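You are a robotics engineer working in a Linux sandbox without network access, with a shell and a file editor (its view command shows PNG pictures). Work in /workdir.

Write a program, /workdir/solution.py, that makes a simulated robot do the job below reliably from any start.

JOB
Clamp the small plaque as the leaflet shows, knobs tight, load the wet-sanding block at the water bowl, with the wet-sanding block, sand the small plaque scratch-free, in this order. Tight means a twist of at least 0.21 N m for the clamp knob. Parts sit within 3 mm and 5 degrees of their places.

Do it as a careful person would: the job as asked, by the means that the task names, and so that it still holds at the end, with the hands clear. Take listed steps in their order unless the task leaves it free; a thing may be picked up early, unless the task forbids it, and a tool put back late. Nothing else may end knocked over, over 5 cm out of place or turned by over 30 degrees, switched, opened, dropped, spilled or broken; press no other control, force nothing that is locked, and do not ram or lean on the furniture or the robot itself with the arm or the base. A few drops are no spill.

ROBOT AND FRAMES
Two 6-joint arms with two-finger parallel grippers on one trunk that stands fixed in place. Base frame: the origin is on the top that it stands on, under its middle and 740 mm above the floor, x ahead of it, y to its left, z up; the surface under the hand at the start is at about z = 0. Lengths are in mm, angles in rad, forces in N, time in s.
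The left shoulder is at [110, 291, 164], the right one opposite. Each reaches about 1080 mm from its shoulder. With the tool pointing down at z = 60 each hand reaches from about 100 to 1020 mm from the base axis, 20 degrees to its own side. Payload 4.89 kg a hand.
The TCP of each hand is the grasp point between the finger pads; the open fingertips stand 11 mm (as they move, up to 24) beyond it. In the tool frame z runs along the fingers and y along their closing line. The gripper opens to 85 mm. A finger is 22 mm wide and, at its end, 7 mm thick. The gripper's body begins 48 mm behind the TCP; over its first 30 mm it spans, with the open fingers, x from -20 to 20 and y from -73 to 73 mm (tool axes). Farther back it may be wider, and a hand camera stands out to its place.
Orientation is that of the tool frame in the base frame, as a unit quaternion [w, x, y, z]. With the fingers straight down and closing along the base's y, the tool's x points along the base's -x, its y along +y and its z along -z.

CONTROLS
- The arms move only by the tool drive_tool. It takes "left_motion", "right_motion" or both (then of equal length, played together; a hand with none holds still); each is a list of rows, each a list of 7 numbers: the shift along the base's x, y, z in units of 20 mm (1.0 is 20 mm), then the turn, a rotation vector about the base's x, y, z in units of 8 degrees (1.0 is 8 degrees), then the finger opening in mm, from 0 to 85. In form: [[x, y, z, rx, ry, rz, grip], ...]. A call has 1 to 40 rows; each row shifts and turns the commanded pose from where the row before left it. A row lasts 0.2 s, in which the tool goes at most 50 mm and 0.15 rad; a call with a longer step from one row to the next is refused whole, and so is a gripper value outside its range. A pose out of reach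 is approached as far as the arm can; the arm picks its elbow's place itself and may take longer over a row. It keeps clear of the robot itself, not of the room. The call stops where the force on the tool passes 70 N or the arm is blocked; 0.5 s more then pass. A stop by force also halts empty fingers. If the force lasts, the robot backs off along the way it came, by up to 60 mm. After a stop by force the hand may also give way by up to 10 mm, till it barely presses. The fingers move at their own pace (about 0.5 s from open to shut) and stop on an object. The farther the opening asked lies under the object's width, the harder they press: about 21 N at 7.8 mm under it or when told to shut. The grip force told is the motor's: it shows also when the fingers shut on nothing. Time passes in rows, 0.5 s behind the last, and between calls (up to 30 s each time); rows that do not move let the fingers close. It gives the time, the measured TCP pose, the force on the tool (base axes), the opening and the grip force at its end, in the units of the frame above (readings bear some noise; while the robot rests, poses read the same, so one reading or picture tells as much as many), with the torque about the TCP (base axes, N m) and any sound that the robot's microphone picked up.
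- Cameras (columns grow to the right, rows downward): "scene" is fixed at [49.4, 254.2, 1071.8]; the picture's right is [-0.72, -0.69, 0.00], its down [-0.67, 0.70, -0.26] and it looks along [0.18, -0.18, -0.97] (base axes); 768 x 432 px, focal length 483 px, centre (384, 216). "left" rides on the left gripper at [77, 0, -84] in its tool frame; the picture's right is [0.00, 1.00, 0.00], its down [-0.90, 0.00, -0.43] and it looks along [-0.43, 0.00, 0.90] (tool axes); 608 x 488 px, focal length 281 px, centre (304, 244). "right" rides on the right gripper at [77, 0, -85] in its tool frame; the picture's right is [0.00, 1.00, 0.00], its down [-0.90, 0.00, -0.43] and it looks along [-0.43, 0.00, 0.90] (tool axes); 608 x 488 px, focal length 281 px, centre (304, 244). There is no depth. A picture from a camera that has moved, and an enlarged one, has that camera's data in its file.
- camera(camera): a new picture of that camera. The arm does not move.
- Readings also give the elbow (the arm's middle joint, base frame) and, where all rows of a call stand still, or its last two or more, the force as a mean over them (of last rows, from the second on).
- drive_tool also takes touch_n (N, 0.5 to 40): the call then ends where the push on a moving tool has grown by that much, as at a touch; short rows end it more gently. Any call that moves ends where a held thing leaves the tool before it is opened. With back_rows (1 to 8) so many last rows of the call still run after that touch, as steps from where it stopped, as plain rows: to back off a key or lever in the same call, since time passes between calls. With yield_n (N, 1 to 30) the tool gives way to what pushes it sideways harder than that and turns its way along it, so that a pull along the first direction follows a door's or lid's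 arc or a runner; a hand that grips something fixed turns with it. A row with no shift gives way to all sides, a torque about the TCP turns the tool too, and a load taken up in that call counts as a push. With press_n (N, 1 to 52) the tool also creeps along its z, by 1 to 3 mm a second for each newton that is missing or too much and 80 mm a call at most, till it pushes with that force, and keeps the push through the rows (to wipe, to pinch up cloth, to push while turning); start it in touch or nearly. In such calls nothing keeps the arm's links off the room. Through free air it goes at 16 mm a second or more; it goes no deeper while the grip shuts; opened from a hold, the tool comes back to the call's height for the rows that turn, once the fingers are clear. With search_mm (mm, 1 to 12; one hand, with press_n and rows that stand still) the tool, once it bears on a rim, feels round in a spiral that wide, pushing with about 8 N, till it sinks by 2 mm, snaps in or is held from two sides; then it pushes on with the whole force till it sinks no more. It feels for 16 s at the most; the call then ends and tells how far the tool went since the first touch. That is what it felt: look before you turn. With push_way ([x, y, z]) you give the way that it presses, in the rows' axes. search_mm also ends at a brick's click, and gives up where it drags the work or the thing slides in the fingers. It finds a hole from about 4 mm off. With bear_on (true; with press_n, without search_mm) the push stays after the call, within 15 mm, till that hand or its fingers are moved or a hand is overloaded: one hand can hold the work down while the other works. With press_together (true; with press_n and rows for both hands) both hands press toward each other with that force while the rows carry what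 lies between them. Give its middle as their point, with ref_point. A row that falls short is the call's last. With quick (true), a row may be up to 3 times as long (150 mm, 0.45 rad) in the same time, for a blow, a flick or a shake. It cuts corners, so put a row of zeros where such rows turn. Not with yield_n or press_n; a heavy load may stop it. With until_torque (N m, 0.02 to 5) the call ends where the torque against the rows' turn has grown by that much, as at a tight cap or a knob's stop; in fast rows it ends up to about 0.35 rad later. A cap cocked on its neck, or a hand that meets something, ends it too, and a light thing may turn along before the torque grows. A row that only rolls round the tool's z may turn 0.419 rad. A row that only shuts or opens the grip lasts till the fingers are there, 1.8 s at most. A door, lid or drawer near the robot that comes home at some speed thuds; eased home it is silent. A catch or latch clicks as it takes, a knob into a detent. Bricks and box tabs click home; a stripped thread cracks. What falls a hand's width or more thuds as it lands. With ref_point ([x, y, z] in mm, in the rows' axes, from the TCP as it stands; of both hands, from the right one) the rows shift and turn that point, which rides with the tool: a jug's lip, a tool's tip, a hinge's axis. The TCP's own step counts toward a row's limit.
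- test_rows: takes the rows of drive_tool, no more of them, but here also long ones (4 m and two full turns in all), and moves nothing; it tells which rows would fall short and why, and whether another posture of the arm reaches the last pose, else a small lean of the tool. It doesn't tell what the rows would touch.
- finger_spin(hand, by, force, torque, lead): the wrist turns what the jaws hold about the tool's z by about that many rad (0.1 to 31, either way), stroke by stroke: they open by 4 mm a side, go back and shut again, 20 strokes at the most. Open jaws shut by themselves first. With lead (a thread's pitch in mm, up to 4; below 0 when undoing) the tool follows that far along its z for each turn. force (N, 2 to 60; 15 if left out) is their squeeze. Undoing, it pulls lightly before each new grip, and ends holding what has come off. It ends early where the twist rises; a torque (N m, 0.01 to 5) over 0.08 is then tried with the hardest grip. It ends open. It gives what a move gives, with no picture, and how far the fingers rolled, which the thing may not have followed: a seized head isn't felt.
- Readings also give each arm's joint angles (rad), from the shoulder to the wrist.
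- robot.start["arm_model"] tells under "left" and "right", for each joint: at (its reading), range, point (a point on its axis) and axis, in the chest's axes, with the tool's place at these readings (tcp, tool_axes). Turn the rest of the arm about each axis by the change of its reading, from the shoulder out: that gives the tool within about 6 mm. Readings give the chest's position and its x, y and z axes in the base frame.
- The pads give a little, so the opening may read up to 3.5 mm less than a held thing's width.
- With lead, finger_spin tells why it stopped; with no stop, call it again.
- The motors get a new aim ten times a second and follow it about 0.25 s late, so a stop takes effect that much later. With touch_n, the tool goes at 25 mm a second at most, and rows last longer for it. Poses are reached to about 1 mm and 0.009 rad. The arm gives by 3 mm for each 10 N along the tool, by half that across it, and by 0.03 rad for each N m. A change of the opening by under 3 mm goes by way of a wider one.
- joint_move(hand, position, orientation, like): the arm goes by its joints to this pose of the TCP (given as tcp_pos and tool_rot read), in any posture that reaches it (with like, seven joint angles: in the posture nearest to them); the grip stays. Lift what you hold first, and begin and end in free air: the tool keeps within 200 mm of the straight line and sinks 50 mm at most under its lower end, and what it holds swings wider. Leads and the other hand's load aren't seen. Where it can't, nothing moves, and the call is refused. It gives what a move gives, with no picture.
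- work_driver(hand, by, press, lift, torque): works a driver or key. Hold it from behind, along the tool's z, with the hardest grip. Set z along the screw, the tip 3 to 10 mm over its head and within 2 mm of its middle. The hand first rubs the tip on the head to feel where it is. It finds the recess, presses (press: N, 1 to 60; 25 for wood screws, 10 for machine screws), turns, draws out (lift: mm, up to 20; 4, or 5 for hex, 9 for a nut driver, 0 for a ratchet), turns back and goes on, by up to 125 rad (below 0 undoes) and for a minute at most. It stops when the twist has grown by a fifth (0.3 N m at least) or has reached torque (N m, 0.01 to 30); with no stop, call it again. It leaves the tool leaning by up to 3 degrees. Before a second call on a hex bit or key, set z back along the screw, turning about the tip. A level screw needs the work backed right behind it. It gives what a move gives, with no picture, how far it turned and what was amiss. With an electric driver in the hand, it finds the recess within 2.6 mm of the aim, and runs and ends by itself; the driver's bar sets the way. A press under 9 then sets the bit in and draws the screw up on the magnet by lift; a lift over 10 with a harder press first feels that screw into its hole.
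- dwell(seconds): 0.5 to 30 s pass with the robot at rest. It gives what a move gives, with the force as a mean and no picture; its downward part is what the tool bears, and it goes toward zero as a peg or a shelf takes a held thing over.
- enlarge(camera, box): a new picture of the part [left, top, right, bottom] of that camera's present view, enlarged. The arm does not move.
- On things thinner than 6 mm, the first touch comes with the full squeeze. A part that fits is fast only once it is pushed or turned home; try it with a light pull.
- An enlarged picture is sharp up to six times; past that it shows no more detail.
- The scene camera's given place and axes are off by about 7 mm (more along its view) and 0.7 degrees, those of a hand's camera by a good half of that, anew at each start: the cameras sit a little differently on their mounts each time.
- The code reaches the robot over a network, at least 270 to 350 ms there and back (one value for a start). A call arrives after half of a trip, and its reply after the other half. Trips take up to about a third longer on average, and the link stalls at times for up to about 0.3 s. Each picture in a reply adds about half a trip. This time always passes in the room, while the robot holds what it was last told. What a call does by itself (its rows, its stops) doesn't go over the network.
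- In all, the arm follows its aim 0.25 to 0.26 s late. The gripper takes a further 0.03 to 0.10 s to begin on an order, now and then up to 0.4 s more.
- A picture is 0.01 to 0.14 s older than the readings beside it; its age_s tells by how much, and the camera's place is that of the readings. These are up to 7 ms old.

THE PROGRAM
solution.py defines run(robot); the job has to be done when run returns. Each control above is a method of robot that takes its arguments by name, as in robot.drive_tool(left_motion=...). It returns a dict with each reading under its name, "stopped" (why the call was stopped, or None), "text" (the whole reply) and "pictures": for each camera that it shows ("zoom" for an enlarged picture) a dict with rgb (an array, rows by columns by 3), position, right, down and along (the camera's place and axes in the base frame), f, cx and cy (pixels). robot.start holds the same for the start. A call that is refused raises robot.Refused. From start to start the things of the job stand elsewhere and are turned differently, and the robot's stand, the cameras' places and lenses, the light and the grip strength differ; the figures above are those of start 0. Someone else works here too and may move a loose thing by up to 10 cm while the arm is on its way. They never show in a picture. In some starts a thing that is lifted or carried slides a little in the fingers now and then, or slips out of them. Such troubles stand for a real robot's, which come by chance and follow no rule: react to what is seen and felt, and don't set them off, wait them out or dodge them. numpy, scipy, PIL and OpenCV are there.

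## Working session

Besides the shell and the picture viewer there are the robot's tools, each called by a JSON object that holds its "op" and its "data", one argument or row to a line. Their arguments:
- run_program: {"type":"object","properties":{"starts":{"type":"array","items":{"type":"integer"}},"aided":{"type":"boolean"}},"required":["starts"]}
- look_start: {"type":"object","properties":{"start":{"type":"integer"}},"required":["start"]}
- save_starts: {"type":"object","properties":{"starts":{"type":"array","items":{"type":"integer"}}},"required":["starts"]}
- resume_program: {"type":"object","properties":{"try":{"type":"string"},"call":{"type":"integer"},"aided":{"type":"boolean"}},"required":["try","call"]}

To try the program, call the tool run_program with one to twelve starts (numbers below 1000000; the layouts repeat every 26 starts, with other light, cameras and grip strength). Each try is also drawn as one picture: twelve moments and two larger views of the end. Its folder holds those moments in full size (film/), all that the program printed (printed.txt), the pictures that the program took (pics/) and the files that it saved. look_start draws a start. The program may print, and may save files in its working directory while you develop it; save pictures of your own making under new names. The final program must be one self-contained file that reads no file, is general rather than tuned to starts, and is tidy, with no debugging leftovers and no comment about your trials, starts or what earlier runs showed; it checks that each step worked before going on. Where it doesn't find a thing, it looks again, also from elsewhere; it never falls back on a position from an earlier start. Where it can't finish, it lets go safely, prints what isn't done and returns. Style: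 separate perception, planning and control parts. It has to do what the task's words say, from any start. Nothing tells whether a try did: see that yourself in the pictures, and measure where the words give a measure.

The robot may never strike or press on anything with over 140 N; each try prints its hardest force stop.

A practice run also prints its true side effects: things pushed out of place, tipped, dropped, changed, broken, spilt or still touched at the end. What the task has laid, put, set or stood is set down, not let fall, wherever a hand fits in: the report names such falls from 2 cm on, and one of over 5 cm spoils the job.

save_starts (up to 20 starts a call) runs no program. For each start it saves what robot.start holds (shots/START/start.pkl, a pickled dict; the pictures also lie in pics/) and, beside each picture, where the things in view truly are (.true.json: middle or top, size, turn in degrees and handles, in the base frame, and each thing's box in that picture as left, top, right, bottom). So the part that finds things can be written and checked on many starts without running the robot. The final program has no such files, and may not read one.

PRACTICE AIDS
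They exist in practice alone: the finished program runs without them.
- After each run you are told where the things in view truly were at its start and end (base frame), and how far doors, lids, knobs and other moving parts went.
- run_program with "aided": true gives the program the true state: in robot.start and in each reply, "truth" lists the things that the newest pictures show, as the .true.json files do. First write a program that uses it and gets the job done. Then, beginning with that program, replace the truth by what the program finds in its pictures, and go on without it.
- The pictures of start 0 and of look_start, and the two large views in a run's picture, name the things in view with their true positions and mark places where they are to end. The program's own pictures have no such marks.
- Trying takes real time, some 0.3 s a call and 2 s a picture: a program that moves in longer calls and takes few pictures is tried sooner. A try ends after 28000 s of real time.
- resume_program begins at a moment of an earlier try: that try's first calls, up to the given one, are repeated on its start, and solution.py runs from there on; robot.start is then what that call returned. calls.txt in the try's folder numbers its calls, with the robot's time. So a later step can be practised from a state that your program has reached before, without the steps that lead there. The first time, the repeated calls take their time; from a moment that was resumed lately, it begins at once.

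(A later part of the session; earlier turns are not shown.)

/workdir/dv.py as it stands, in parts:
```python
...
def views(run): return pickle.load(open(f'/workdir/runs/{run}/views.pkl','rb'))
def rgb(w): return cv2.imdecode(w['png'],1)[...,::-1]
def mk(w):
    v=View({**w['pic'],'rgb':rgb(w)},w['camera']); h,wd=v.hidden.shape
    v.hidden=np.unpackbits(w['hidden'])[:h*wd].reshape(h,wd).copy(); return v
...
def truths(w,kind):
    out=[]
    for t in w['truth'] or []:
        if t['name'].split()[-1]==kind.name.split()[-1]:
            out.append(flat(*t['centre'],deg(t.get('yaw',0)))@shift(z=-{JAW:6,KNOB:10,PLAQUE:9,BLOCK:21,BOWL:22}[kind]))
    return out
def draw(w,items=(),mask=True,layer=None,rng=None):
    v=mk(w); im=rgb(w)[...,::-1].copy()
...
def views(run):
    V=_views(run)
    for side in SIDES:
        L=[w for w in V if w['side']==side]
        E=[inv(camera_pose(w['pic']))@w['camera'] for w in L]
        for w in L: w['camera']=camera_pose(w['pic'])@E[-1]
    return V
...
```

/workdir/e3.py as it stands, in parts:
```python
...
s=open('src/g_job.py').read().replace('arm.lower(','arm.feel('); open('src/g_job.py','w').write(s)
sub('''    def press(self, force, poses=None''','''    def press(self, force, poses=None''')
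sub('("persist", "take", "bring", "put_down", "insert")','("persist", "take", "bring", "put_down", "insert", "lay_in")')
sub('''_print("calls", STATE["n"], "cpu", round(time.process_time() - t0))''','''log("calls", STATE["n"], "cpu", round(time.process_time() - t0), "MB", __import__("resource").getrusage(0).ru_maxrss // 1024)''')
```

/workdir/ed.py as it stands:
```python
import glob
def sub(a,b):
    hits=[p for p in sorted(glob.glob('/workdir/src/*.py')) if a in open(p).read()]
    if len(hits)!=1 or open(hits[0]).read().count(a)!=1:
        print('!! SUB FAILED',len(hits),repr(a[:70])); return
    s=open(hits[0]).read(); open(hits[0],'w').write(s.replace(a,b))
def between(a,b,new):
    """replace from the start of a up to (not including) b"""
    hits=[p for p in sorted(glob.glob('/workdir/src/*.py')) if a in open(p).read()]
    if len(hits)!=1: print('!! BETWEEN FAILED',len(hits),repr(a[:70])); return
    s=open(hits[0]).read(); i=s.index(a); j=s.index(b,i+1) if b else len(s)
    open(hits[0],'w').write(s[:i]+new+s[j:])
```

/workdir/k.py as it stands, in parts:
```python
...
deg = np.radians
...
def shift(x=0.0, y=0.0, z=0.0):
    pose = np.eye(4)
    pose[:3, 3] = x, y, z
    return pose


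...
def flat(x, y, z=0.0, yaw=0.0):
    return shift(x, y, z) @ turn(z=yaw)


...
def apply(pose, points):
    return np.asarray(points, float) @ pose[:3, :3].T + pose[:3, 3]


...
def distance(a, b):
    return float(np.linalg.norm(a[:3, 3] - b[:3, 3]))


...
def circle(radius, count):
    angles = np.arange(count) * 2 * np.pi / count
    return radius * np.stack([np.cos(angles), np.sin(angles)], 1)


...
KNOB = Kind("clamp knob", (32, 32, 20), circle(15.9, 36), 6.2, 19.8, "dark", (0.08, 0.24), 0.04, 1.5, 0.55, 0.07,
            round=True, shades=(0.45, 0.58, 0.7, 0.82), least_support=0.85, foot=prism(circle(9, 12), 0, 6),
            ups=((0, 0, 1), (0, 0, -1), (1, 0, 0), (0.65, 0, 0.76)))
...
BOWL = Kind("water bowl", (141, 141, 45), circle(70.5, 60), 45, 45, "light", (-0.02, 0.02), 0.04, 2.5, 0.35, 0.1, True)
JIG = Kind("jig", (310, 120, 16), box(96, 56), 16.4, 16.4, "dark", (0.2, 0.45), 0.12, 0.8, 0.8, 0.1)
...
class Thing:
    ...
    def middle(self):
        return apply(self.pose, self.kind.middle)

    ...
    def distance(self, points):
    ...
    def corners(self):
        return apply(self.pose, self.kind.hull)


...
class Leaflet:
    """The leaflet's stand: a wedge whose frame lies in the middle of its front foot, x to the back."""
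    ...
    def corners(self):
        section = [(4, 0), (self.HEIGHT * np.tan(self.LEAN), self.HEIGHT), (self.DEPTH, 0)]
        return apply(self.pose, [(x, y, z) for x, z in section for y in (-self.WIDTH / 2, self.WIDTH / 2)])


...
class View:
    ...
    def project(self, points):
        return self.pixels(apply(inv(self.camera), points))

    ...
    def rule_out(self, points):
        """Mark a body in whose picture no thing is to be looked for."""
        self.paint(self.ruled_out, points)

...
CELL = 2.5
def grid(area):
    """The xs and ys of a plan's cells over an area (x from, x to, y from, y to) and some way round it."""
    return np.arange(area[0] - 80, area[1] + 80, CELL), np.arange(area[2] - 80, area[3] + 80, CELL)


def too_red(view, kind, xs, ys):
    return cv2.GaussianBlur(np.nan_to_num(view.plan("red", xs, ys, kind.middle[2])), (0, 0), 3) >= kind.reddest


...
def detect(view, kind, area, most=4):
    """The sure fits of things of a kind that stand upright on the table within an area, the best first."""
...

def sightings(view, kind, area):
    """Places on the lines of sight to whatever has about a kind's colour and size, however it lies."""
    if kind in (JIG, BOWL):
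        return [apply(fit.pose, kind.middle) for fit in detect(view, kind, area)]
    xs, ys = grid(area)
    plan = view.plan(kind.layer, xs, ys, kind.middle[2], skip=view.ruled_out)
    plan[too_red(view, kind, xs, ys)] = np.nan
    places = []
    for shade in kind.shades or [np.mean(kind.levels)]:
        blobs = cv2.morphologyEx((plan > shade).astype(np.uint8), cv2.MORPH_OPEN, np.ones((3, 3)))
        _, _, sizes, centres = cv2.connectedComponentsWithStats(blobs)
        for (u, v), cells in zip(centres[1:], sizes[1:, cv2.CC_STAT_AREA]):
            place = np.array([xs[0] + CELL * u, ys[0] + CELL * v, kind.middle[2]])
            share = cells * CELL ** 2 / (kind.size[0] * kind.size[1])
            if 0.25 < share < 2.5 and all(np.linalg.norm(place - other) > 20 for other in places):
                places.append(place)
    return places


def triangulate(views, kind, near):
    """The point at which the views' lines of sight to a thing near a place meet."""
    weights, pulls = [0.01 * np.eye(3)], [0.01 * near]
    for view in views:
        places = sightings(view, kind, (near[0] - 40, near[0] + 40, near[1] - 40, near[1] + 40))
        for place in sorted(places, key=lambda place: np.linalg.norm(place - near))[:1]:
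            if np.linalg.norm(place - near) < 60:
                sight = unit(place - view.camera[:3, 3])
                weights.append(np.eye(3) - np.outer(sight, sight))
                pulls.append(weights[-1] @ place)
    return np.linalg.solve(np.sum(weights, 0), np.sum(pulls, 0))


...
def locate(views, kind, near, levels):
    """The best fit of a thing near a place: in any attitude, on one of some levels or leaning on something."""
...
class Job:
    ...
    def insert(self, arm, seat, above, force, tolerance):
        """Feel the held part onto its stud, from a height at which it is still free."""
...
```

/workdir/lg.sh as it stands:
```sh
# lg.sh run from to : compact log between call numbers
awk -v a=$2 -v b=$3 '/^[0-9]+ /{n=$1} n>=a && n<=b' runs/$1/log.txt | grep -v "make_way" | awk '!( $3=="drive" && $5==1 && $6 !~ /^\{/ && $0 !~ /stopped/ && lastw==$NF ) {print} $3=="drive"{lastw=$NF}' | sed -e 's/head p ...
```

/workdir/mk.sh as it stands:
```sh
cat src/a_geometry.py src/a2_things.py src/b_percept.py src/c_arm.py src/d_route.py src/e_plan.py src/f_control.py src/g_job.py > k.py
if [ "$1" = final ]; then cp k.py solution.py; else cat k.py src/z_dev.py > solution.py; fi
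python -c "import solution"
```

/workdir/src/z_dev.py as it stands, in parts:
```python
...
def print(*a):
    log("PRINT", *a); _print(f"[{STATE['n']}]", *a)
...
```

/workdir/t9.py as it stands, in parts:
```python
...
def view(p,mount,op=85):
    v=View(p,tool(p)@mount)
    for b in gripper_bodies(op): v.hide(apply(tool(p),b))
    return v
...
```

```bash
cd /workdir && sh lg.sh 026_start200020 318 360 230 | grep -v "^[0-9]* camera"; for r in 100009 500003 500016; do echo == $r; grep -h "DROP\|PRINT\|locate clamp\|>> take.*knob\|>> drag" runs/026_start$r/log.txt | sed 's/np.float64//g; s/ mid .*//; s/  fit locate clamp knob//' | cut -c1-170; done
```

```text
318 t869 r 19 {'touch_n': 6} (104.1,203.3,24.5|107.4|-0.1,-0.2) f [0.7, -0.2, -0.4] w 69.9 
  fit confirm plaque (104.5,203.0,-0.0|107.7|0.0,0.0) -> (104.0,202.7,-0.0|108.2|0.0,0.0) seen 0.81 sup 0.91 true [105.0, 203.0, 9.0] 107.0 0
321 t872 r 1  (104.3,202.3,25.3|108.2|0.4,-0.1) f [-0.1, 0.2, -0.7] w 52.1 
322 t875 r 7  (104.4,203.9,95.7|108.2|0.4,0.0) f [0.8, 0.0, -1.7] w 52.1 
>> bring right 
324 t877 r 7  (295.6,103.3,98.2|90.1|-0.2,-0.1) f [-0.7, -0.4, -1.4] w 52.1 
  fit check_hold plaque (295.7,103.7,72.9|90.1|-0.2,0.1) -> (295.3,103.2,71.7|90.2|-0.2,-1.2) seen 0.54 sup 1.00 true [295.0, 103.0, 82.0] 90.0 1
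>> lay_in right  
326 t879 r 3  (294.5,108.0,72.4|90.1|-0.2,-6.9) f [0.3, 0.8, -0.8] w 52.1 
328 t884 r 13 {'touch_n': 3} (295.8,107.5,47.5|89.7|0.3,-6.7) f [0.4, -0.7, 0.4] w 52.1 STOP13 touch
329 t886 r 15 {'touch_n': 4} (295.8,103.1,48.1|89.7|0.1,-6.9) f [0.3, 0.8, -2.2] w 52.1 STOP7 touch
330 t893 r 30 {'press_n': 5} (295.3,105.5,40.7|89.9|-0.0,0.6) f [2.8, -0.4, 2.5] w 52.1 
331 t895 r 1  (295.2,105.6,40.7|89.9|-0.0,0.6) f [0.2, 0.9, -0.9] w 70.3 
332 t897 r 8  (295.4,105.4,128.4|89.9|-0.2,1.1) f [0.5, -0.4, -0.6] w 70.3 
335 t902 r 13  (295.0,106.4,146.4|-180.0|0.1,0.2) f [-0.1, 0.7, -0.4] w 70.3 
336 t903 r 1  (294.9,106.5,146.3|179.9|0.2,-0.1) f [0.0, 0.0, 0.1] w 85.2 
  fit verify plaque (295.0,105.1,16.4|90.0|0.0,0.0) -> (295.3,106.1,12.6|89.5|-0.1,-1.4) seen 1.00 sup 0.89 true [295.0, 105.0, 25.0] 90.0 0
PRINT Setback (lay the plaque between the jaws): the plaque does not sit in its place.
>> search 
339 t907 l 11  (258.6,286.3,339.9|-0.1|-0.2,-0.2) f [-0.2, -0.1, 0.2] w 85.1 
341 t914 r 25  (294.8,103.9,258.4|0.0|0.0,0.1) f [-0.1, 0.9, -0.5] w 85.2 
344 t916 r 5  (235.1,105.4,120.1|0.2|0.0,0.1) f [-0.4, 0.1, -0.4] w 85.2 
347 t922 r 17  (334.8,49.6,120.2|119.9|0.1,-0.2) f [-0.4, -0.9, 0.0] w 85.2 
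350 t930 r 33  (393.5,161.3,119.2|-120.0|-0.1,0.1) f [0.9, 0.1, 0.0] w 85.2 
353 t940 r 40  (366.2,104.3,120.2|172.7|-0.3,-0.0) f [0.0, 0.1, 0.1] w 85.2 
  fit locate plaque [300.9 105.3   9. ] [0.0, np.float64(16.0)] -> (295.6,105.1,16.0|90.0|0.0,0.0) up [0. 0. 1.] seen 0.93 sup 0.86 true [295.0, 105.0, 25.0] 90.0 0
>> take right plaque cost 0.0 grasp (0.0,0.0,24.8|0.0|0.0,0.0)
356 t946 r 1  (366.0,105.4,119.8|-179.9|0.2,0.2) f [0.8, 0.3, -0.4] w 70.5 
358 t949 r 13  (295.6,105.9,129.5|90.0|-0.1,0.2) f [0.2, -0.5, -0.7] w 70.5 
  fit confirm plaque (295.6,105.1,16.0|90.0|0.0,0.0) -> (294.5,105.2,16.0|89.6|0.0,0.0) seen 1.00 sup 1.00 true [295.0, 105.0, 25.0] 90.0 0
== 100009
>> take right clamp knob cost 0.7 grasp (0.0,0.0,31.0|0.0|0.0,0.0)
DROP clamp knob (374.0,177.6,105.2|5.5|-0.1,-5.0)
PRINT Setback (tighten the first knob): the clamp knob slipped out of the fingers.
 [438.9 196.6  13. ] [0.0] -> (440.6,194.9,0.0|8.6|0.0,0.0) up [0. 0. 1.] seen 1.00 sup 0.95 true [440.0, 195.0, 10.0] 152.0 0
>> take right clamp knob cost 0.6 grasp (0.0,0.0,31.0|0.0|0.0,0.0)
DROP clamp knob (425.2,221.3,104.2|5.0|-0.4,-37.9)
PRINT Setback (tighten the first knob): the clamp knob slipped out of the fingers.
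 [507.8 147.8  13. ] [0.0, (20.0)] -> (506.5,125.8,0.0|122.6|0.0,0.0) up [0. 0. 1.] seen 1.00 sup 0.90 true [507.0, 126.0, 10.0] 17.0 0
>> take right clamp knob cost 1.4 grasp (0.0,0.0,31.0|60.0|0.0,0.0)
>> take right clamp knob cost 0.1 grasp (0.0,0.0,31.0|90.0|0.0,0.0)
PRINT Setback (tighten the second knob): the clamp knob is no longer where it was.
 [409.6 382.9  13. ] [0.0, (42.00000000000001)] -> (411.1,439.8,15.9|77.7|0.0,-90.0) up [1. 0. 0.] seen 0.80 sup 0.30 true [295.0, 429.0, 38.0] -11.0 0
 [505.6 414.4  13. ] [0.0] -> (494.2,378.8,15.9|171.2|-0.0,-90.0) up [1. 0. 0.] seen 0.80 sup 0.29 true [449.0, 222.0, 10.0] 165.0 0
 [ 81.7 313.   13. ] [0.0] -> (75.7,309.0,5.8|-131.0|0.0,-40.5) up [0.6 0.  0.8] seen 0.70 sup 0.20 true [295.0, 429.0, 38.0] -11.0 0
 [449.1 223.1  13. ] [0.0] -> (449.4,221.6,0.0|-12.9|0.0,0.0) up [0. 0. 1.] seen 1.00 sup 0.96 true [449.0, 222.0, 10.0] 165.0 0
>> take right clamp knob cost 0.0 grasp (0.0,0.0,31.0|0.0|0.0,0.0)
DROP clamp knob (370.5,200.6,103.2|0.7|0.4,-31.7)
PRINT Setback (tighten the second knob): the clamp knob slipped out of the fingers.
 [432.3 240.3  13. ] [0.0] -> (444.8,242.4,15.9|10.7|0.0,-90.0) up [1. 0. 0.] seen 0.87 sup 0.91 true [430.0, 240.0, 15.0] -79.0 90
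>> take right clamp knob cost 1.3 RELAY grasp (10.1,3.0,26.3|-163.6|-0.0,-45.0)
 [134.5 485.4  13. ] [0.0] -> (77.0,476.2,-20.6|-174.6|6.1,-51.1) up [0.8 0.1 0.6] seen 0.08 sup 1.00 true [295.0, 429.0, 38.0] -11.0 0
 [-75.2  32.6  13. ] [0.0] -> (-81.4,16.7,15.9|-85.3|-0.0,-90.0) up [1. 0. 0.] seen 0.78 sup 0.33 true [295.0, 429.0, 38.0] -11.0 0
 [438.1 239.1  13. ] [0.0] -> (440.8,242.6,20.0|7.5|0.0,-0.0) up [-0.  0. -1.] seen 1.00 sup 0.97 true [441.0, 242.0, 10.0] 129.0 180
>> take right clamp knob cost 9.5 RELAY grasp (0.0,10.5,-6.3|-90.0|0.0,45.0)
 [452.3 235.9  13. ] [0.0] -> (445.4,224.6,15.9|-93.1|-0.0,-90.0) up [1. 0. 0.] seen 0.87 sup 0.98 true [446.0, 235.0, 15.0] -3.0 90
>> take left clamp knob cost 1.7 RELAY grasp (0.0,10.5,26.3|-90.0|-0.0,-45.0)
 [271.4 274.6  13. ] [0.0, (16.0)] -> (291.3,274.4,11.1|47.1|-24.5,-33.9) up [ 0.6 -0.4  0.7] seen 0.93 sup 0.38 true [439.0, 242.0, 10.0] -22.0 0
 [-73.9  32.4  13. ] [0.0] -> (-56.0,30.7,10.1|112.5|40.7,-69.7) up [1.  0.2 0.2] seen 0.38 sup 0.52 true [295.0, 429.0, 38.0] -11.0 0
 [437.8 240.4  13. ] [0.0] -> (438.8,241.6,0.0|-14.0|0.0,0.0) up [0. 0. 1.] seen 1.00 sup 0.96 true [439.0, 242.0, 10.0] -22.0 0
>> take right clamp knob cost 0.0 grasp (0.0,0.0,31.0|-60.0|0.0,0.0)
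== 500003
PRINT Setback (fit the first jaw): the jig jaw slipped out of the fingers.
DROP jig jaw (135.5,-21.2,93.2|70.2|-0.1,-2.7)
PRINT Setback (fit the first jaw): the jig jaw slipped out of the fingers.
>> take right clamp knob cost 0.0 grasp (0.0,0.0,31.0|150.0|0.0,0.0)
>> take right clamp knob cost 0.0 grasp (0.0,0.0,31.0|90.0|0.0,0.0)
DROP clamp knob (335.1,-57.3,101.8|88.6|-0.2,-16.8)
PRINT Setback (tighten the second knob): the clamp knob slipped out of the fingers.
 [335.5 -64.5  13. ] [0.0] -> (335.1,-57.0,5.8|88.3|0.0,-40.5) up [0.6 0.  0.8] seen 0.97 sup 0.89 true [335.0, -64.0, 13.0] 160.0 38
>> take right clamp knob cost 1.7 RELAY grasp (0.0,1.1,30.1|-90.7|0.0,-8.3)
 [399.7 175.6  13. ] [0.0] -> (415.2,215.7,15.9|163.3|0.0,-90.0) up [1. 0. 0.] seen 0.87 sup 0.38 true [295.0, 229.0, 38.0] -18.0 0
 [404.1 176.4  13. ] [0.0, (42.0)] -> (431.2,222.0,5.8|-11.5|0.0,-40.5) up [0.6 0.  0.8] seen 0.91 sup 0.26 true [295.0, 229.0, 38.0] -18.0 0
 [  36.5 -333.1   13. ] [0.0] -> (62.3,-336.3,16.0|-68.0|34.3,-35.2) up [0.6 0.5 0.7] seen 0.49 sup 0.41 true [341.0, -119.0, 10.0] 157.0 0
 [-57.6  75.3  13. ] [0.0] -> (-52.8,94.2,14.3|94.0|17.0,88.0) up [ 1.   0.2 -0. ] seen 0.76 sup 0.41 true [295.0, 229.0, 38.0] -18.0 0
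 [  44.3 -329.4   13. ] [0.0] -> (76.5,-320.0,12.9|39.0|-6.2,-42.9) up [ 0.7 -0.1  0.7] seen 0.46 sup 0.47 true [341.0, -119.0, 10.0] 157.0 0
 [ -76.4 -376.3   13. ] [0.0] -> (-83.6,-385.4,2.3|-167.7|-6.3,-45.6) up [ 0.7 -0.1  0.7] seen 0.90 sup 0.42 true [341.0, -119.0, 10.0] 157.0 0
 [59.6 -1.2 13. ] [0.0] -> (43.3,4.3,-1.8|-19.6|21.9,-59.4) up [-0.8  0.3 -0.4] seen 0.51 sup 0.71 true [341.0, -119.0, 10.0] 157.0 0
>> take right clamp knob cost 14.4 RELAY grasp (16.9,-0.5,18.7|178.4|0.0,-79.4)
PRINT Setback (tighten the second knob): the clamp knob is no longer where it was.
 [  -3.1 -121.8   13. ] [0.0] -> (-35.7,-197.4,5.8|-141.7|-0.0,-40.5) up [0.6 0.  0.8] seen 0.91 sup 0.13 true [341.0, -119.0, 10.0] 157.0 0
 [ 328.  -113.8   13. ] [0.0] -> (340.7,-119.3,-0.0|7.1|0.0,0.0) up [0. 0. 1.] seen 1.00 sup 0.97 true [341.0, -119.0, 10.0] 157.0 0
>> take right clamp knob cost 0.0 grasp (0.0,0.0,31.0|120.0|0.0,0.0)
DROP sanding block (295.0,97.0,115.6|89.9|0.1,-17.0)
PRINT Setback (wet the block and sand the plaque): the sanding block slipped out of the fingers.
== 500016
DROP jig jaw (154.4,119.1,95.2|32.9|0.1,-7.1)
PRINT Setback (fit the second jaw): the jig jaw slipped out of the fingers.
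>> take right clamp knob cost 0.0 grasp (0.0,0.0,31.0|0.0|0.0,0.0)
DROP clamp knob (294.0,329.6,102.7|0.0|-0.1,28.6)
PRINT Setback (tighten the first knob): the clamp knob slipped out of the fingers.
 [302.2 339.2  13. ] [0.0, (16.0), (28.0), (46.0)] -> (283.3,326.0,19.2|-117.3|24.0,-65.0) up [0.9 0.2 0.4] seen 0.83 sup 0.56 true [-51.0, 210.0, 15.0] -102.0 90
 [320.5 371.7  13. ] [0.0] -> (324.7,372.0,0.0|-8.8|0.0,0.0) up [0. 0. 1.] seen 1.00 sup 0.37 true [359.0, -34.0, 10.0] 98.0 0
 [283.3 238.9  13. ] [0.0, (16.0)] -> (300.1,204.6,12.7|132.7|32.9,-33.8) up [0.6 0.5 0.7] seen 0.90 sup 0.30 true [359.0, -34.0, 10.0] 98.0 0
 [295.3 344.7  13. ] [0.0, (16.0), (28.0)] -> (310.8,323.3,24.9|-63.0|-21.3,-43.8) up [ 0.7 -0.3  0.7] seen 0.94 sup 0.42 true [359.0, -34.0, 10.0] 98.0 0
 [313.8 370.8  13. ] [0.0] -> (307.3,324.7,21.7|-136.3|39.4,-71.0) up [1.  0.2 0.2] seen 0.83 sup 0.56 true [359.0, -34.0, 10.0] 98.0 0
 [277.9 243.7  13. ] [0.0, (16.0)] -> (289.4,242.2,5.8|48.3|-0.0,-40.5) up [0.6 0.  0.8] seen 0.97 sup 0.31 true [359.0, -34.0, 10.0] 98.0 0
 [341.2 447.2  13. ] [0.0, 5.0] -> (337.7,455.5,30.2|98.7|-7.6,-87.4) up [ 1. -0.  0.] seen 0.87 sup 0.45 true [-51.0, 210.0, 15.0] -102.0 90
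 [368.6 650.7  13. ] [0.0] -> (380.9,634.6,5.8|-89.6|-0.0,-40.5) up [0.6 0.  0.8] seen 0.84 sup 0.48 true [-51.0, 210.0, 15.0] -102.0 90
 [481.2 645.6  13. ] [0.0] -> (473.2,635.2,5.8|-86.3|0.0,-40.5) up [0.6 0.  0.8] seen 0.83 sup 0.71 true [-51.0, 210.0, 15.0] -102.0 90
 [ 65.2 516.3  13. ] [0.0] -> (68.3,508.9,15.9|-94.9|0.0,-90.0) up [1. 0. 0.] seen 0.83 sup 0.60 true [-51.0, 210.0, 15.0] -102.0 90
 [382.  641.3  13. ] [0.0] -> (400.1,663.0,-11.4|-93.3|4.4,-45.5) up [0.7 0.1 0.7] seen 0.84 sup 0.51 true [-51.0, 210.0, 15.0] -102.0 90
 [440.1 312.2  13. ] [0.0, (42.0)] -> (452.5,306.3,15.9|45.0|-0.0,-90.0) up [1. 0. 0.] seen 0.87 sup 0.36 true [359.0, -34.0, 10.0] 98.0 0
 [443.4 340.3  13. ] [0.0] -> (444.0,306.2,5.8|53.3|0.0,-40.5) up [0.6 0.  0.8] seen 0.97 sup 0.31 true [359.0, -34.0, 10.0] 98.0 0
 [496.2 448.3  13. ] [0.0] -> (487.6,455.1,5.8|156.2|0.0,-40.5) up [0.6 0.  0.8] seen 0.97 sup 0.14 true [359.0, -34.0, 10.0] 98.0 0
 [167.3 353.9  13. ] [0.0] -> (184.5,347.1,5.8|-7.5|0.0,-40.5) up [0.6 0.  0.8] seen 0.93 sup 0.11 true [-51.0, 210.0, 15.0] -102.0 90
 [172.5 651.9  13. ] [0.0, 5.0] -> (169.1,632.9,5.8|-92.1|-0.0,-40.5) up [0.6 0.  0.8] seen 0.85 sup 0.45 true [-51.0, 210.0, 15.0] -102.0 90
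 [275.7 211.7  13. ] [0.0, (16.0)] -> (278.1,210.6,5.8|135.7|-0.0,-40.5) up [0.6 0.  0.8] seen 0.86 sup 0.16 true [359.0, -34.0, 10.0] 98.0 0
 [171.  359.2  13. ] [0.0] -> (186.6,354.0,15.9|-12.8|0.0,-90.0) up [1. 0. 0.] seen 0.84 sup 0.11 true [-51.0, 210.0, 15.0] -102.0 90
 [ 38.6 337.   13. ] [0.0] -> (41.2,322.7,5.8|-178.0|0.0,-40.5) up [0.6 0.  0.8] seen 0.86 sup 0.15 true [-51.0, 210.0, 15.0] -102.0 90
 [248.  372.8  13. ] [0.0] -> (259.7,376.2,-3.6|-1.6|66.3,-68.3) up [1.  0.1 0. ] seen 0.88 sup 0.33 true [-51.0, 210.0, 15.0] -102.0 90
 [257.5 445.1  13. ] [0.0, 5.0] -> (260.0,466.9,10.8|81.3|0.0,-40.5) up [0.6 0.  0.8] seen 0.97 sup 0.19 true [-51.0, 210.0, 15.0] -102.0 90
 [306.7 187.4  13. ] [0.0, (16.0)] -> (297.0,176.5,15.9|165.0|-0.0,-90.0) up [1. 0. 0.] seen 0.87 sup 0.31 true [359.0, -34.0, 10.0] 98.0 0
 [246.  481.1  13. ] [0.0, 5.0] -> (301.4,530.1,5.8|-45.5|-0.0,-40.5) up [0.6 0.  0.8] seen 0.80 sup 0.16 true [-51.0, 210.0, 15.0] -102.0 90
 [111.6  80.9  13. ] [0.0] -> (102.2,48.7,-15.0|-135.2|-2.8,-45.1) up [ 0.7 -0.   0.7] seen 0.97 sup 0.19 true [-51.0, 210.0, 15.0] -102.0 90
 [60.5 -5.4 13. ] [0.0] -> (58.2,-18.9,-0.3|-89.0|24.2,-59.9) up [0.9 0.2 0.4] seen 0.38 sup 0.61 true [-51.0, 210.0, 15.0] -102.0 90
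 [413.6 318.8  13. ] [0.0] -> (435.0,300.4,-6.4|-30.4|9.0,9.4) up [-0.2  0.2  1. ] seen 0.92 sup 0.32 true [359.0, -34.0, 10.0] 98.0 0
 [ 13.8 337.6  13. ] [0.0] -> (4.1,348.7,15.9|-29.8|-0.0,-90.0) up [1. 0. 0.] seen 0.40 sup 0.18 true [-51.0, 210.0, 15.0] -102.0 90
 [110.6  74.5  13. ] [0.0] -> (96.6,76.0,15.9|174.3|0.0,-90.0) up [1. 0. 0.] seen 0.89 sup 0.15 true [-51.0, 210.0, 15.0] -102.0 90
 [169.5 246.6  13. ] [0.0] -> (169.8,235.8,-28.5|-97.5|-11.3,-47.4) up [ 0.7 -0.1  0.7] seen 0.91 sup 0.20 true [-51.0, 210.0, 15.0] -102.0 90
 [-50.1 210.1  13. ] [0.0] -> (-61.4,212.5,15.9|166.5|0.0,-90.0) up [1. 0. 0.] seen 0.91 sup 0.97 true [-51.0, 210.0, 15.0] -102.0 90
>> take right clamp knob cost 1.2 RELAY grasp (-9.7,4.0,26.3|-22.4|-0.0,-45.0)
 [110.5  84.2  13. ] [0.0] -> (110.0,62.4,-11.2|34.0|12.7,-24.7) up [0.4 0.2 0.9] seen 0.97 sup 0.22 true [103.0, 199.0, 10.0] -135.0 0
 [60.1 -5.  13. ] [0.0] -> (57.0,-14.3,12.4|-44.9|1.9,46.3) up [ 0.7  0.  -0.7] seen 0.32 sup 0.72 true [103.0, 199.0, 10.0] -135.0 0
PRINT Setback (tighten the first knob): no hand can get at the clamp knob.
 [44.1 40.9 13. ] [0.0] -> (40.1,25.8,52.7|162.1|-23.3,65.4) up [ 0.9 -0.3 -0.4] seen 0.43 sup 0.47 true [103.0, 199.0, 10.0] -135.0 0
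 [-41.   46.9  13. ] [0.0] -> (-34.1,41.8,33.0|-143.5|-67.6,-69.5) up [ 1. -0.  0.] seen 0.21 sup 0.73 true [103.0, 199.0, 10.0] -135.0 0
 [-65.5 -14.9  13. ] [0.0] -> (-35.3,-28.6,15.9|-99.6|0.0,-90.0) up [1. 0. 0.] seen 0.08 sup 0.76 true [103.0, 199.0, 10.0] -135.0 0
 [-20.5 -54.3  13. ] [0.0] -> (-1.5,-32.2,0.0|0.0|0.0,0.0) up [0. 0. 1.] seen 0.00 sup 0.00 true [103.0, 199.0, 10.0] -135.0 0
 [-67.4   6.3  13. ] [0.0] -> (-53.4,8.4,31.7|92.2|65.6,-65.2) up [1.  0.2 0. ] seen 0.28 sup 0.71 true [103.0, 199.0, 10.0] -135.0 0
 [  14.  -167.6   13. ] [0.0] -> (25.4,-141.8,15.9|-29.7|-0.0,-90.0) up [1. 0. 0.] seen 0.84 sup 0.19 true [103.0, 199.0, 10.0] -135.0 0
 [103.9 199.4  13. ] [0.0] -> (103.6,199.4,0.0|2.0|0.0,0.0) up [0. 0. 1.] seen 1.00 sup 1.00 true [103.0, 199.0, 10.0] -135.0 0
>> take right clamp knob cost 0.0 grasp (0.0,0.0,31.0|0.0|0.0,0.0)
>> take right clamp knob cost 0.0 grasp (0.0,0.0,31.0|30.0|0.0,0.0)
DROP plaque (353.3,354.3,96.4|-24.1|0.2,5.6)
PRINT Setback (lay the plaque between the jaws): the plaque slipped out of the fingers.
DROP sanding block (254.8,545.5,114.3|20.0|0.2,12.1)
PRINT Setback (wet the block and sand the plaque): the sanding block slipped out of the fingers.
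```

```bash
cd /workdir && cat > t28.py <<'EOF'
from dv import *
import time
ims=[];TP=[];FP=[];miss=0
for run in sys.argv[1:]:
  V=views(run)
  for w in V:
    if w['by']=='look_from' and abs(w['tool'][2,3]-260)<6 and w['jig'] is not None:
        v=mk(w); im=draw(w)
        known=[p for n,p,l in w['things'] if n==KNOB.name]
        if len(known)==2: continue
        for p in known: v.rule_out(Thing(KNOB,p).corners())
        T=[apply(t,[0,0,10]) for t in truths(w,KNOB) if all(distance(t,p)>20 for p in known)]
        got=False
        for p in sightings(v,KNOB,(0,560,-400,580)):
            f=locate([v],KNOB,p,[0.0]); true=any(np.linalg.norm(v.project(p)-v.project(t))<15 for t in T); got|=true
            (TP if true else FP).append((round(f.support,2),round(f.seen,2)))
            u=v.project(p).astype(int); cv2.circle(im,tuple(u),12,(0,255,255),1)
        for t in T:
            u=v.project(t).astype(int); cv2.circle(im,tuple(u),22,(0,255,0),1)
            if not got and 0<u[0]<608 and 0<u[1]<488 and not v.hidden[u[1],u[0]]:
                ims.append(im); print(run,w['n'],'missed',t,v.rgb[u[1]-3:u[1]+4,u[0]-3:u[0]+4].mean((0,1)))
print('TP',sorted((float(a),float(b)) for a,b in TP)); print('FP',len(FP),sorted(((float(a),float(b)) for a,b in FP),reverse=True)[:40])
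ims=ims[:6]
while len(ims)<6: ims.append(np.zeros((488,608,3),'uint8'))
cv2.imwrite('v/s.png',np.vstack([np.hstack(ims[:3]),np.hstack(ims[3:6])]))
EOF
time python t28.py 026_start100009 026_start500003 026_start500016 024_start100002 026_start400013
```

```text
026_start100009 181 missed [449. 222.  10.] [0.38 0.38 0.41]
026_start100009 226 missed [449. 222.  10.] [0.39 0.39 0.41]
026_start100009 242 missed [449. 222.  10.] [0.44 0.43 0.44]
026_start100009 271 missed [449. 222.  10.] [0.21 0.22 0.26]
026_start100009 347 missed [441. 242.  10.] [0.39 0.39 0.4 ]
026_start100009 350 missed [441. 242.  10.] [0.34 0.35 0.37]
026_start100009 383 missed [441. 242.  10.] [0.28 0.29 0.31]
026_start100009 450 missed [446. 235.  15.] [0.47 0.46 0.47]
026_start100009 492 missed [439. 242.  10.] [0.36 0.36 0.39]
026_start100009 495 missed [439. 242.  10.] [0.36 0.36 0.38]
026_start100009 512 missed [439. 242.  10.] [0.32 0.32 0.34]
026_start500003 278 missed [ 341. -119.   10.] [0.41 0.41 0.42]
026_start500003 294 missed [ 341. -119.   10.] [0.37 0.37 0.38]
026_start500003 395 missed [ 341. -119.   10.] [0.44 0.43 0.44]
026_start500003 398 missed [ 341. -119.   10.] [0.54 0.54 0.55]
026_start500003 401 missed [ 341. -119.   10.] [0.46 0.46 0.47]
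026_start500003 463 missed [ 341. -119.   10.] [0.41 0.41 0.42]
026_start500003 466 missed [ 341. -119.   10.] [0.39 0.39 0.4 ]
026_start500016 629 missed [103. 199.  10.] [0.45 0.44 0.45]
024_start100002 213 missed [ 381. -142.   15.] [0.5  0.49 0.51]
024_start100002 249 missed [ 380. -138.   10.] [0.44 0.44 0.44]
026_start400013 241 missed [440. -64.  15.] [0.49 0.48 0.49]
026_start400013 280 missed [441. -58.  10.] [0.36 0.36 0.37]
026_start400013 283 missed [441. -58.  10.] [0.43 0.42 0.44]
026_start400013 332 missed [441. -58.  10.] [0.35 0.34 0.35]
TP [(0.86, 0.83), (0.89, 0.86), (0.95, 1.0), (0.97, 0.83), (0.98, 1.0), (0.98, 1.0), (0.98, 1.0), (1.0, 0.81), (1.0, 0.83), (1.0, 0.83), (1.0, 0.83), (1.0, 0.83), (1.0, 0.83), (1.0, 0.86), (1.0, 1.0), (1.0, 1.0), (1.0, 1.0), (1.0, 1.0), (1.0, 1.0), (1.0, 1.0), (1.0, 1.0), (1.0, 1.0), (1.0, 1.0), (1.0, 1.0), (1.0, 1.0)]
FP 145 [(1.0, 0.57), (1.0, 0.43), (1.0, 0.38), (1.0, 0.26), (1.0, 0.26), (1.0, 0.26), (1.0, 0.17), (1.0, 0.07), (1.0, 0.05), (1.0, 0.05), (1.0, 0.02), (0.96, 0.62), (0.95, 0.5), (0.95, 0.45), (0.94, 0.4), (0.94, 0.4), (0.94, 0.38), (0.89, 0.43), (0.88, 0.38), (0.88, 0.19), (0.87, 0.36), (0.86, 1.0), (0.86, 0.69), (0.86, 0.5), (0.86, 0.5), (0.85, 0.98), (0.84, 0.6), (0.83, 0.86), (0.83, 0.83), (0.83, 0.83), (0.83, 0.83), (0.83, 0.83), (0.83, 0.55), (0.82, 0.81), (0.82, 0.26), (0.8, 0.83), (0.8, 0.83), (0.8, 0.83), (0.8, 0.83), (0.79, 0.9)]
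real	1m44.706s
user	1m44.362s
sys	0m1.084s
```

View /workdir/v/s.png

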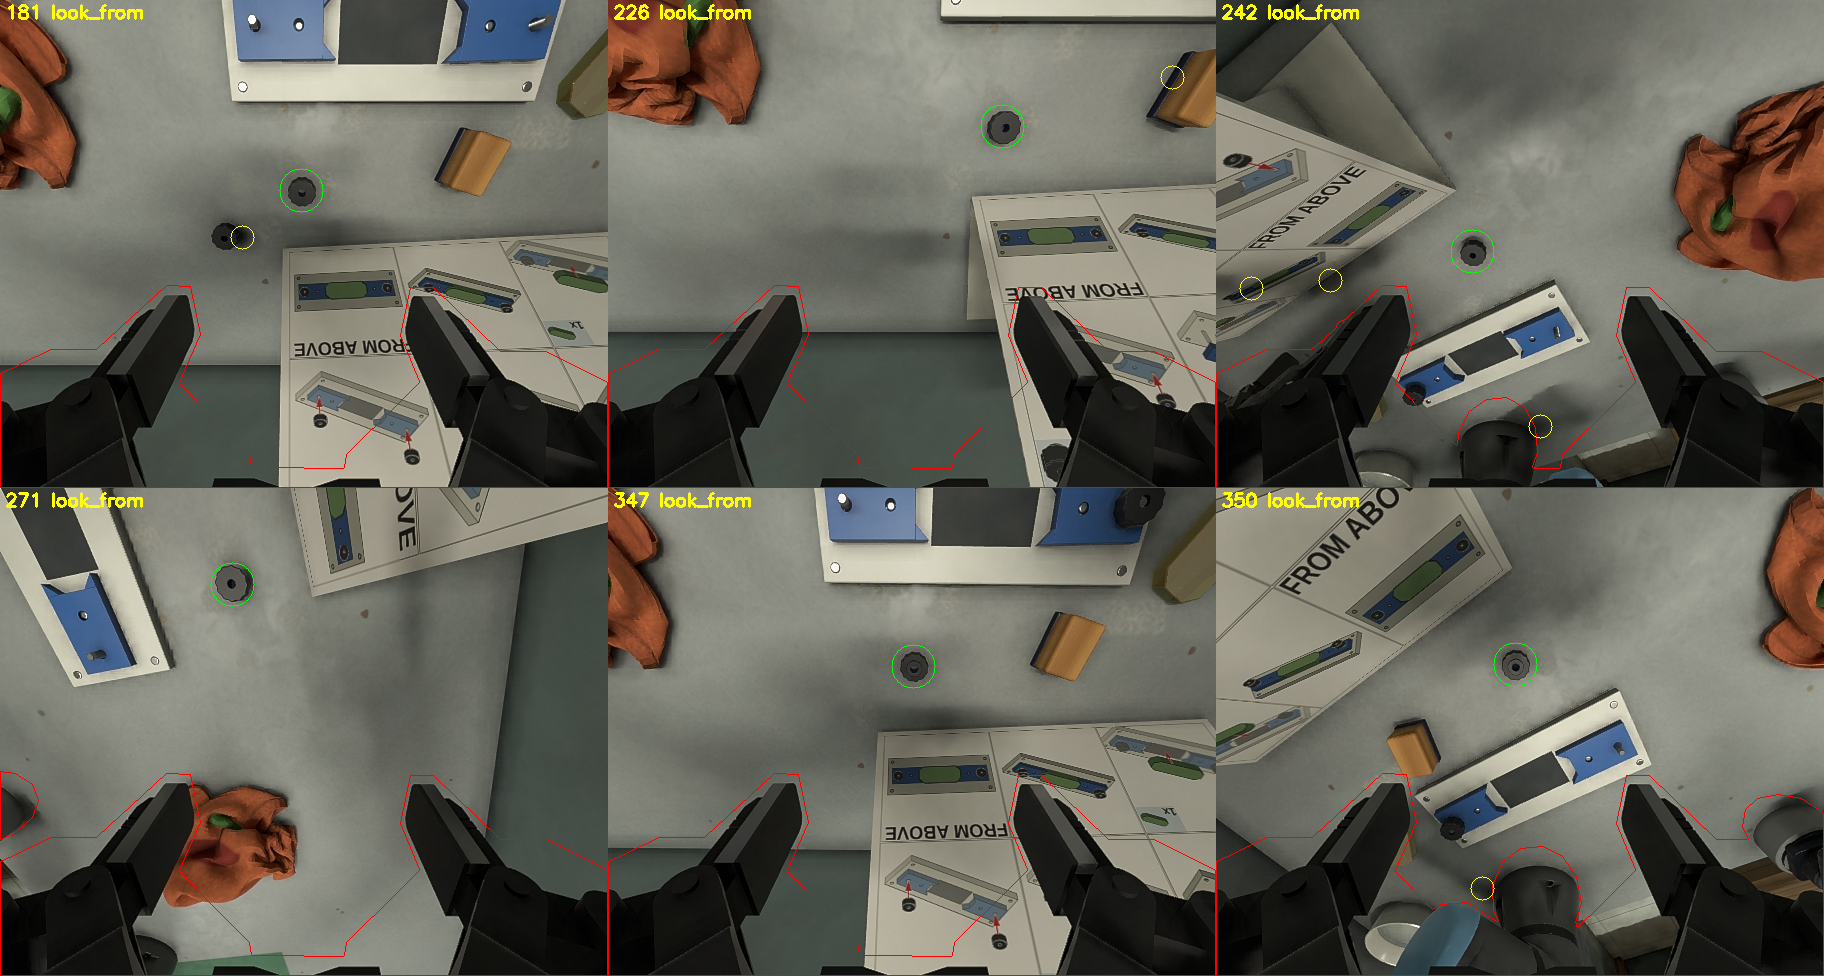

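```bash
cd /workdir && cat > /tmp/p2.py <<'EOF'
import sys; sys.path.insert(0,'/workdir')
from ed import *
between('def sightings(view','def triangulate(','''def blobs(plan, shade):
    """Middle, size and distinctness of each patch of a plan that lies above a shade."""
    above = cv2.morphologyEx((plan > shade).astype(np.uint8), cv2.MORPH_OPEN, np.ones((3, 3)))
    count, labels, sizes, middles = cv2.connectedComponentsWithStats(above)
    for label in range(1, count):
        if sizes[label, cv2.CC_STAT_AREA] > 30:
            apart = cv2.distanceTransform((labels != label).astype(np.uint8), cv2.DIST_L2, 3)
            inside = np.median(plan[apart == 0])
            around = np.percentile(np.nan_to_num(plan[(apart > 1.5) & (apart < 4)], nan=inside), 65)
            yield middles[label], sizes[label, cv2.CC_STAT_AREA], inside - around


def sightings(view, kind, area):
    """Places on the lines of sight to whatever has about a kind's colour and size, the most distinct first."""
    if kind in (JIG, BOWL):
        return [apply(fit.pose, kind.middle) for fit in detect(view, kind, area)]
    xs, ys = grid(area)
    plan = view.plan(kind.layer, xs, ys, kind.middle[2], skip=view.ruled_out)
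    plan[too_red(view, kind, xs, ys) & np.isfinite(plan)] = 0
    found = [blob for shade in kind.shades or [np.mean(kind.levels)] for blob in blobs(plan, shade)]
    places = []
    for (u, v), cells, distinctness in sorted(found, key=lambda blob: -blob[2]):
        place = np.array([xs[0] + CELL * u, ys[0] + CELL * v, kind.middle[2]])
        fitting = 0.25 < cells * CELL ** 2 / (kind.size[0] * kind.size[1]) < 2.5 and distinctness > LIM * kind.contrast
        if fitting and all(np.linalg.norm(place - other) > 20 for other in places):
            places.append(place); DIST.append(distinctness)
    return places
DIST=[];LIM=0


''')
sub('shades=(0.45, 0.58, 0.7, 0.82)','shades=np.arange(0, 0.9, 0.12)')
sub('kind.shades or [np.mean(kind.levels)]','[np.mean(kind.levels)] if kind.shades is None else kind.shades' if False else 'kind.shades or [np.mean(kind.levels)]')
sub('shades=np.arange(0, 0.9, 0.12)','shades=(0, 0.15, 0.3, 0.45, 0.6, 0.75)')
EOF
python /tmp/p2.py; sh mk.sh; python - <<'EOF'
s=open('/workdir/t28.py').read()
s=s.replace("for p in sightings(v,KNOB,(0,560,-400,580)):","import k; k.DIST.clear(); S=sightings(v,KNOB,(0,560,-400,580))\n        for p,d in zip(S,k.DIST):").replace("f=locate([v],KNOB,p,[0.0]); ","").replace("(round(f.support,2),round(f.seen,2))","(round(float(d),2),w['n'])")
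open('/workdir/t28.py','w').write(s)
EOF
time python t28.py 026_start100009 026_start500003 026_start500016 024_start100002 026_start400013
```

```text
TP [(0.23, 495.0), (0.27, 350.0), (0.28, 629.0), (0.3, 271.0), (0.31, 283.0), (0.32, 398.0), (0.32, 512.0), (0.33, 383.0), (0.35, 463.0), (0.37, 395.0), (0.38, 332.0), (0.39, 620.0), (0.4, 278.0), (0.4, 294.0), (0.42, 401.0), (0.43, 537.0), (0.44, 578.0), (0.45, 492.0), (0.46, 249.0), (0.46, 350.0), (0.47, 181.0), (0.49, 347.0), (0.5, 226.0), (0.5, 280.0), (0.5, 474.0), (0.51, 851.0), (0.53, 242.0), (0.54, 335.0), (0.55, 450.0), (0.57, 175.0), (0.59, 146.0), (0.6, 431.0), (0.62, 666.0), (0.63, 203.0), (0.64, 213.0), (0.64, 274.0), (0.64, 542.0), (0.65, 241.0), (0.65, 453.0), (0.67, 311.0), (0.67, 466.0), (0.68, 239.0), (0.69, 244.0), (0.7, 413.0), (0.72, 489.0), (0.73, 474.0), (0.76, 431.0), (0.78, 284.0), (0.83, 414.0), (0.87, 262.0), (0.9, 562.0), (0.91, 521.0)]
FP 584 [(0.85, 542.0), (0.84, 274.0), (0.83, 300.0), (0.81, 413.0), (0.81, 262.0), (0.8, 283.0), (0.78, 398.0), (0.78, 244.0), (0.76, 271.0), (0.76, 146.0), (0.75, 350.0), (0.75, 294.0), (0.75, 278.0), (0.75, 226.0), (0.72, 401.0), (0.72, 284.0), (0.71, 311.0), (0.71, 239.0), (0.7, 414.0), (0.69, 242.0), (0.67, 249.0), (0.66, 213.0), (0.66, 175.0), (0.65, 629.0), (0.64, 521.0), (0.64, 294.0), (0.63, 469.0), (0.63, 389.0), (0.62, 562.0), (0.62, 395.0), (0.61, 344.0), (0.6, 492.0), (0.6, 431.0), (0.6, 350.0), (0.6, 271.0), (0.6, 242.0), (0.59, 463.0), (0.59, 347.0), (0.58, 401.0), (0.58, 344.0)]
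real	0m15.456s
user	0m15.358s
sys	0m1.003s
```

```bash
cd /workdir && python - <<'EOF'
s=open('/workdir/t28.py').read()
s=s.replace("        T=[apply","        for t in w['truth'] or []:\n            if 'leaflet' in t['name']: LF=Leaflet(flat(*t['centre'][:2],0,deg(t['yaw']+90))@shift(-96),0)\n        if 'LF' in dir(): v.rule_out(LF.corners())\n        fp=0\n        T=[apply")
s=s.replace("u=v.project(p).astype(int); cv2.circle(im,tuple(u),12,(0,255,255),1)","u=v.project(p).astype(int)\n            if d>.2: cv2.circle(im,tuple(u),12,(0,255,255),1); cv2.putText(im,f'{d:.2f}',tuple(u+10),0,.5,(0,255,255),1); fp+=not true\n        if fp>1: ims.append(im)")
s=s.replace("ims=ims[:6]","print(len(ims),sum(d>.2 for d,_ in FP)); ims=ims[::max(1,len(ims)//6)][:6]")
open('/workdir/t28.py','w').write(s)
EOF
python t28.py 026_start100009 026_start500003 026_start500016 024_start100002 026_start400013 | tail -2
```

```text
FP 353 [(0.85, 542.0), (0.84, 274.0), (0.83, 300.0), (0.81, 413.0), (0.81, 262.0), (0.8, 283.0), (0.78, 398.0), (0.78, 244.0), (0.76, 271.0), (0.76, 146.0), (0.75, 350.0), (0.75, 294.0), (0.75, 278.0), (0.75, 226.0), (0.72, 401.0), (0.72, 284.0), (0.71, 311.0), (0.71, 239.0), (0.7, 414.0), (0.69, 242.0), (0.67, 249.0), (0.66, 213.0), (0.66, 175.0), (0.65, 629.0), (0.64, 521.0), (0.64, 294.0), (0.63, 469.0), (0.63, 389.0), (0.62, 562.0), (0.62, 395.0), (0.61, 344.0), (0.6, 431.0), (0.6, 350.0), (0.6, 271.0), (0.6, 242.0), (0.59, 463.0), (0.58, 401.0), (0.58, 344.0), (0.57, 537.0), (0.57, 453.0)]
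55 194
```

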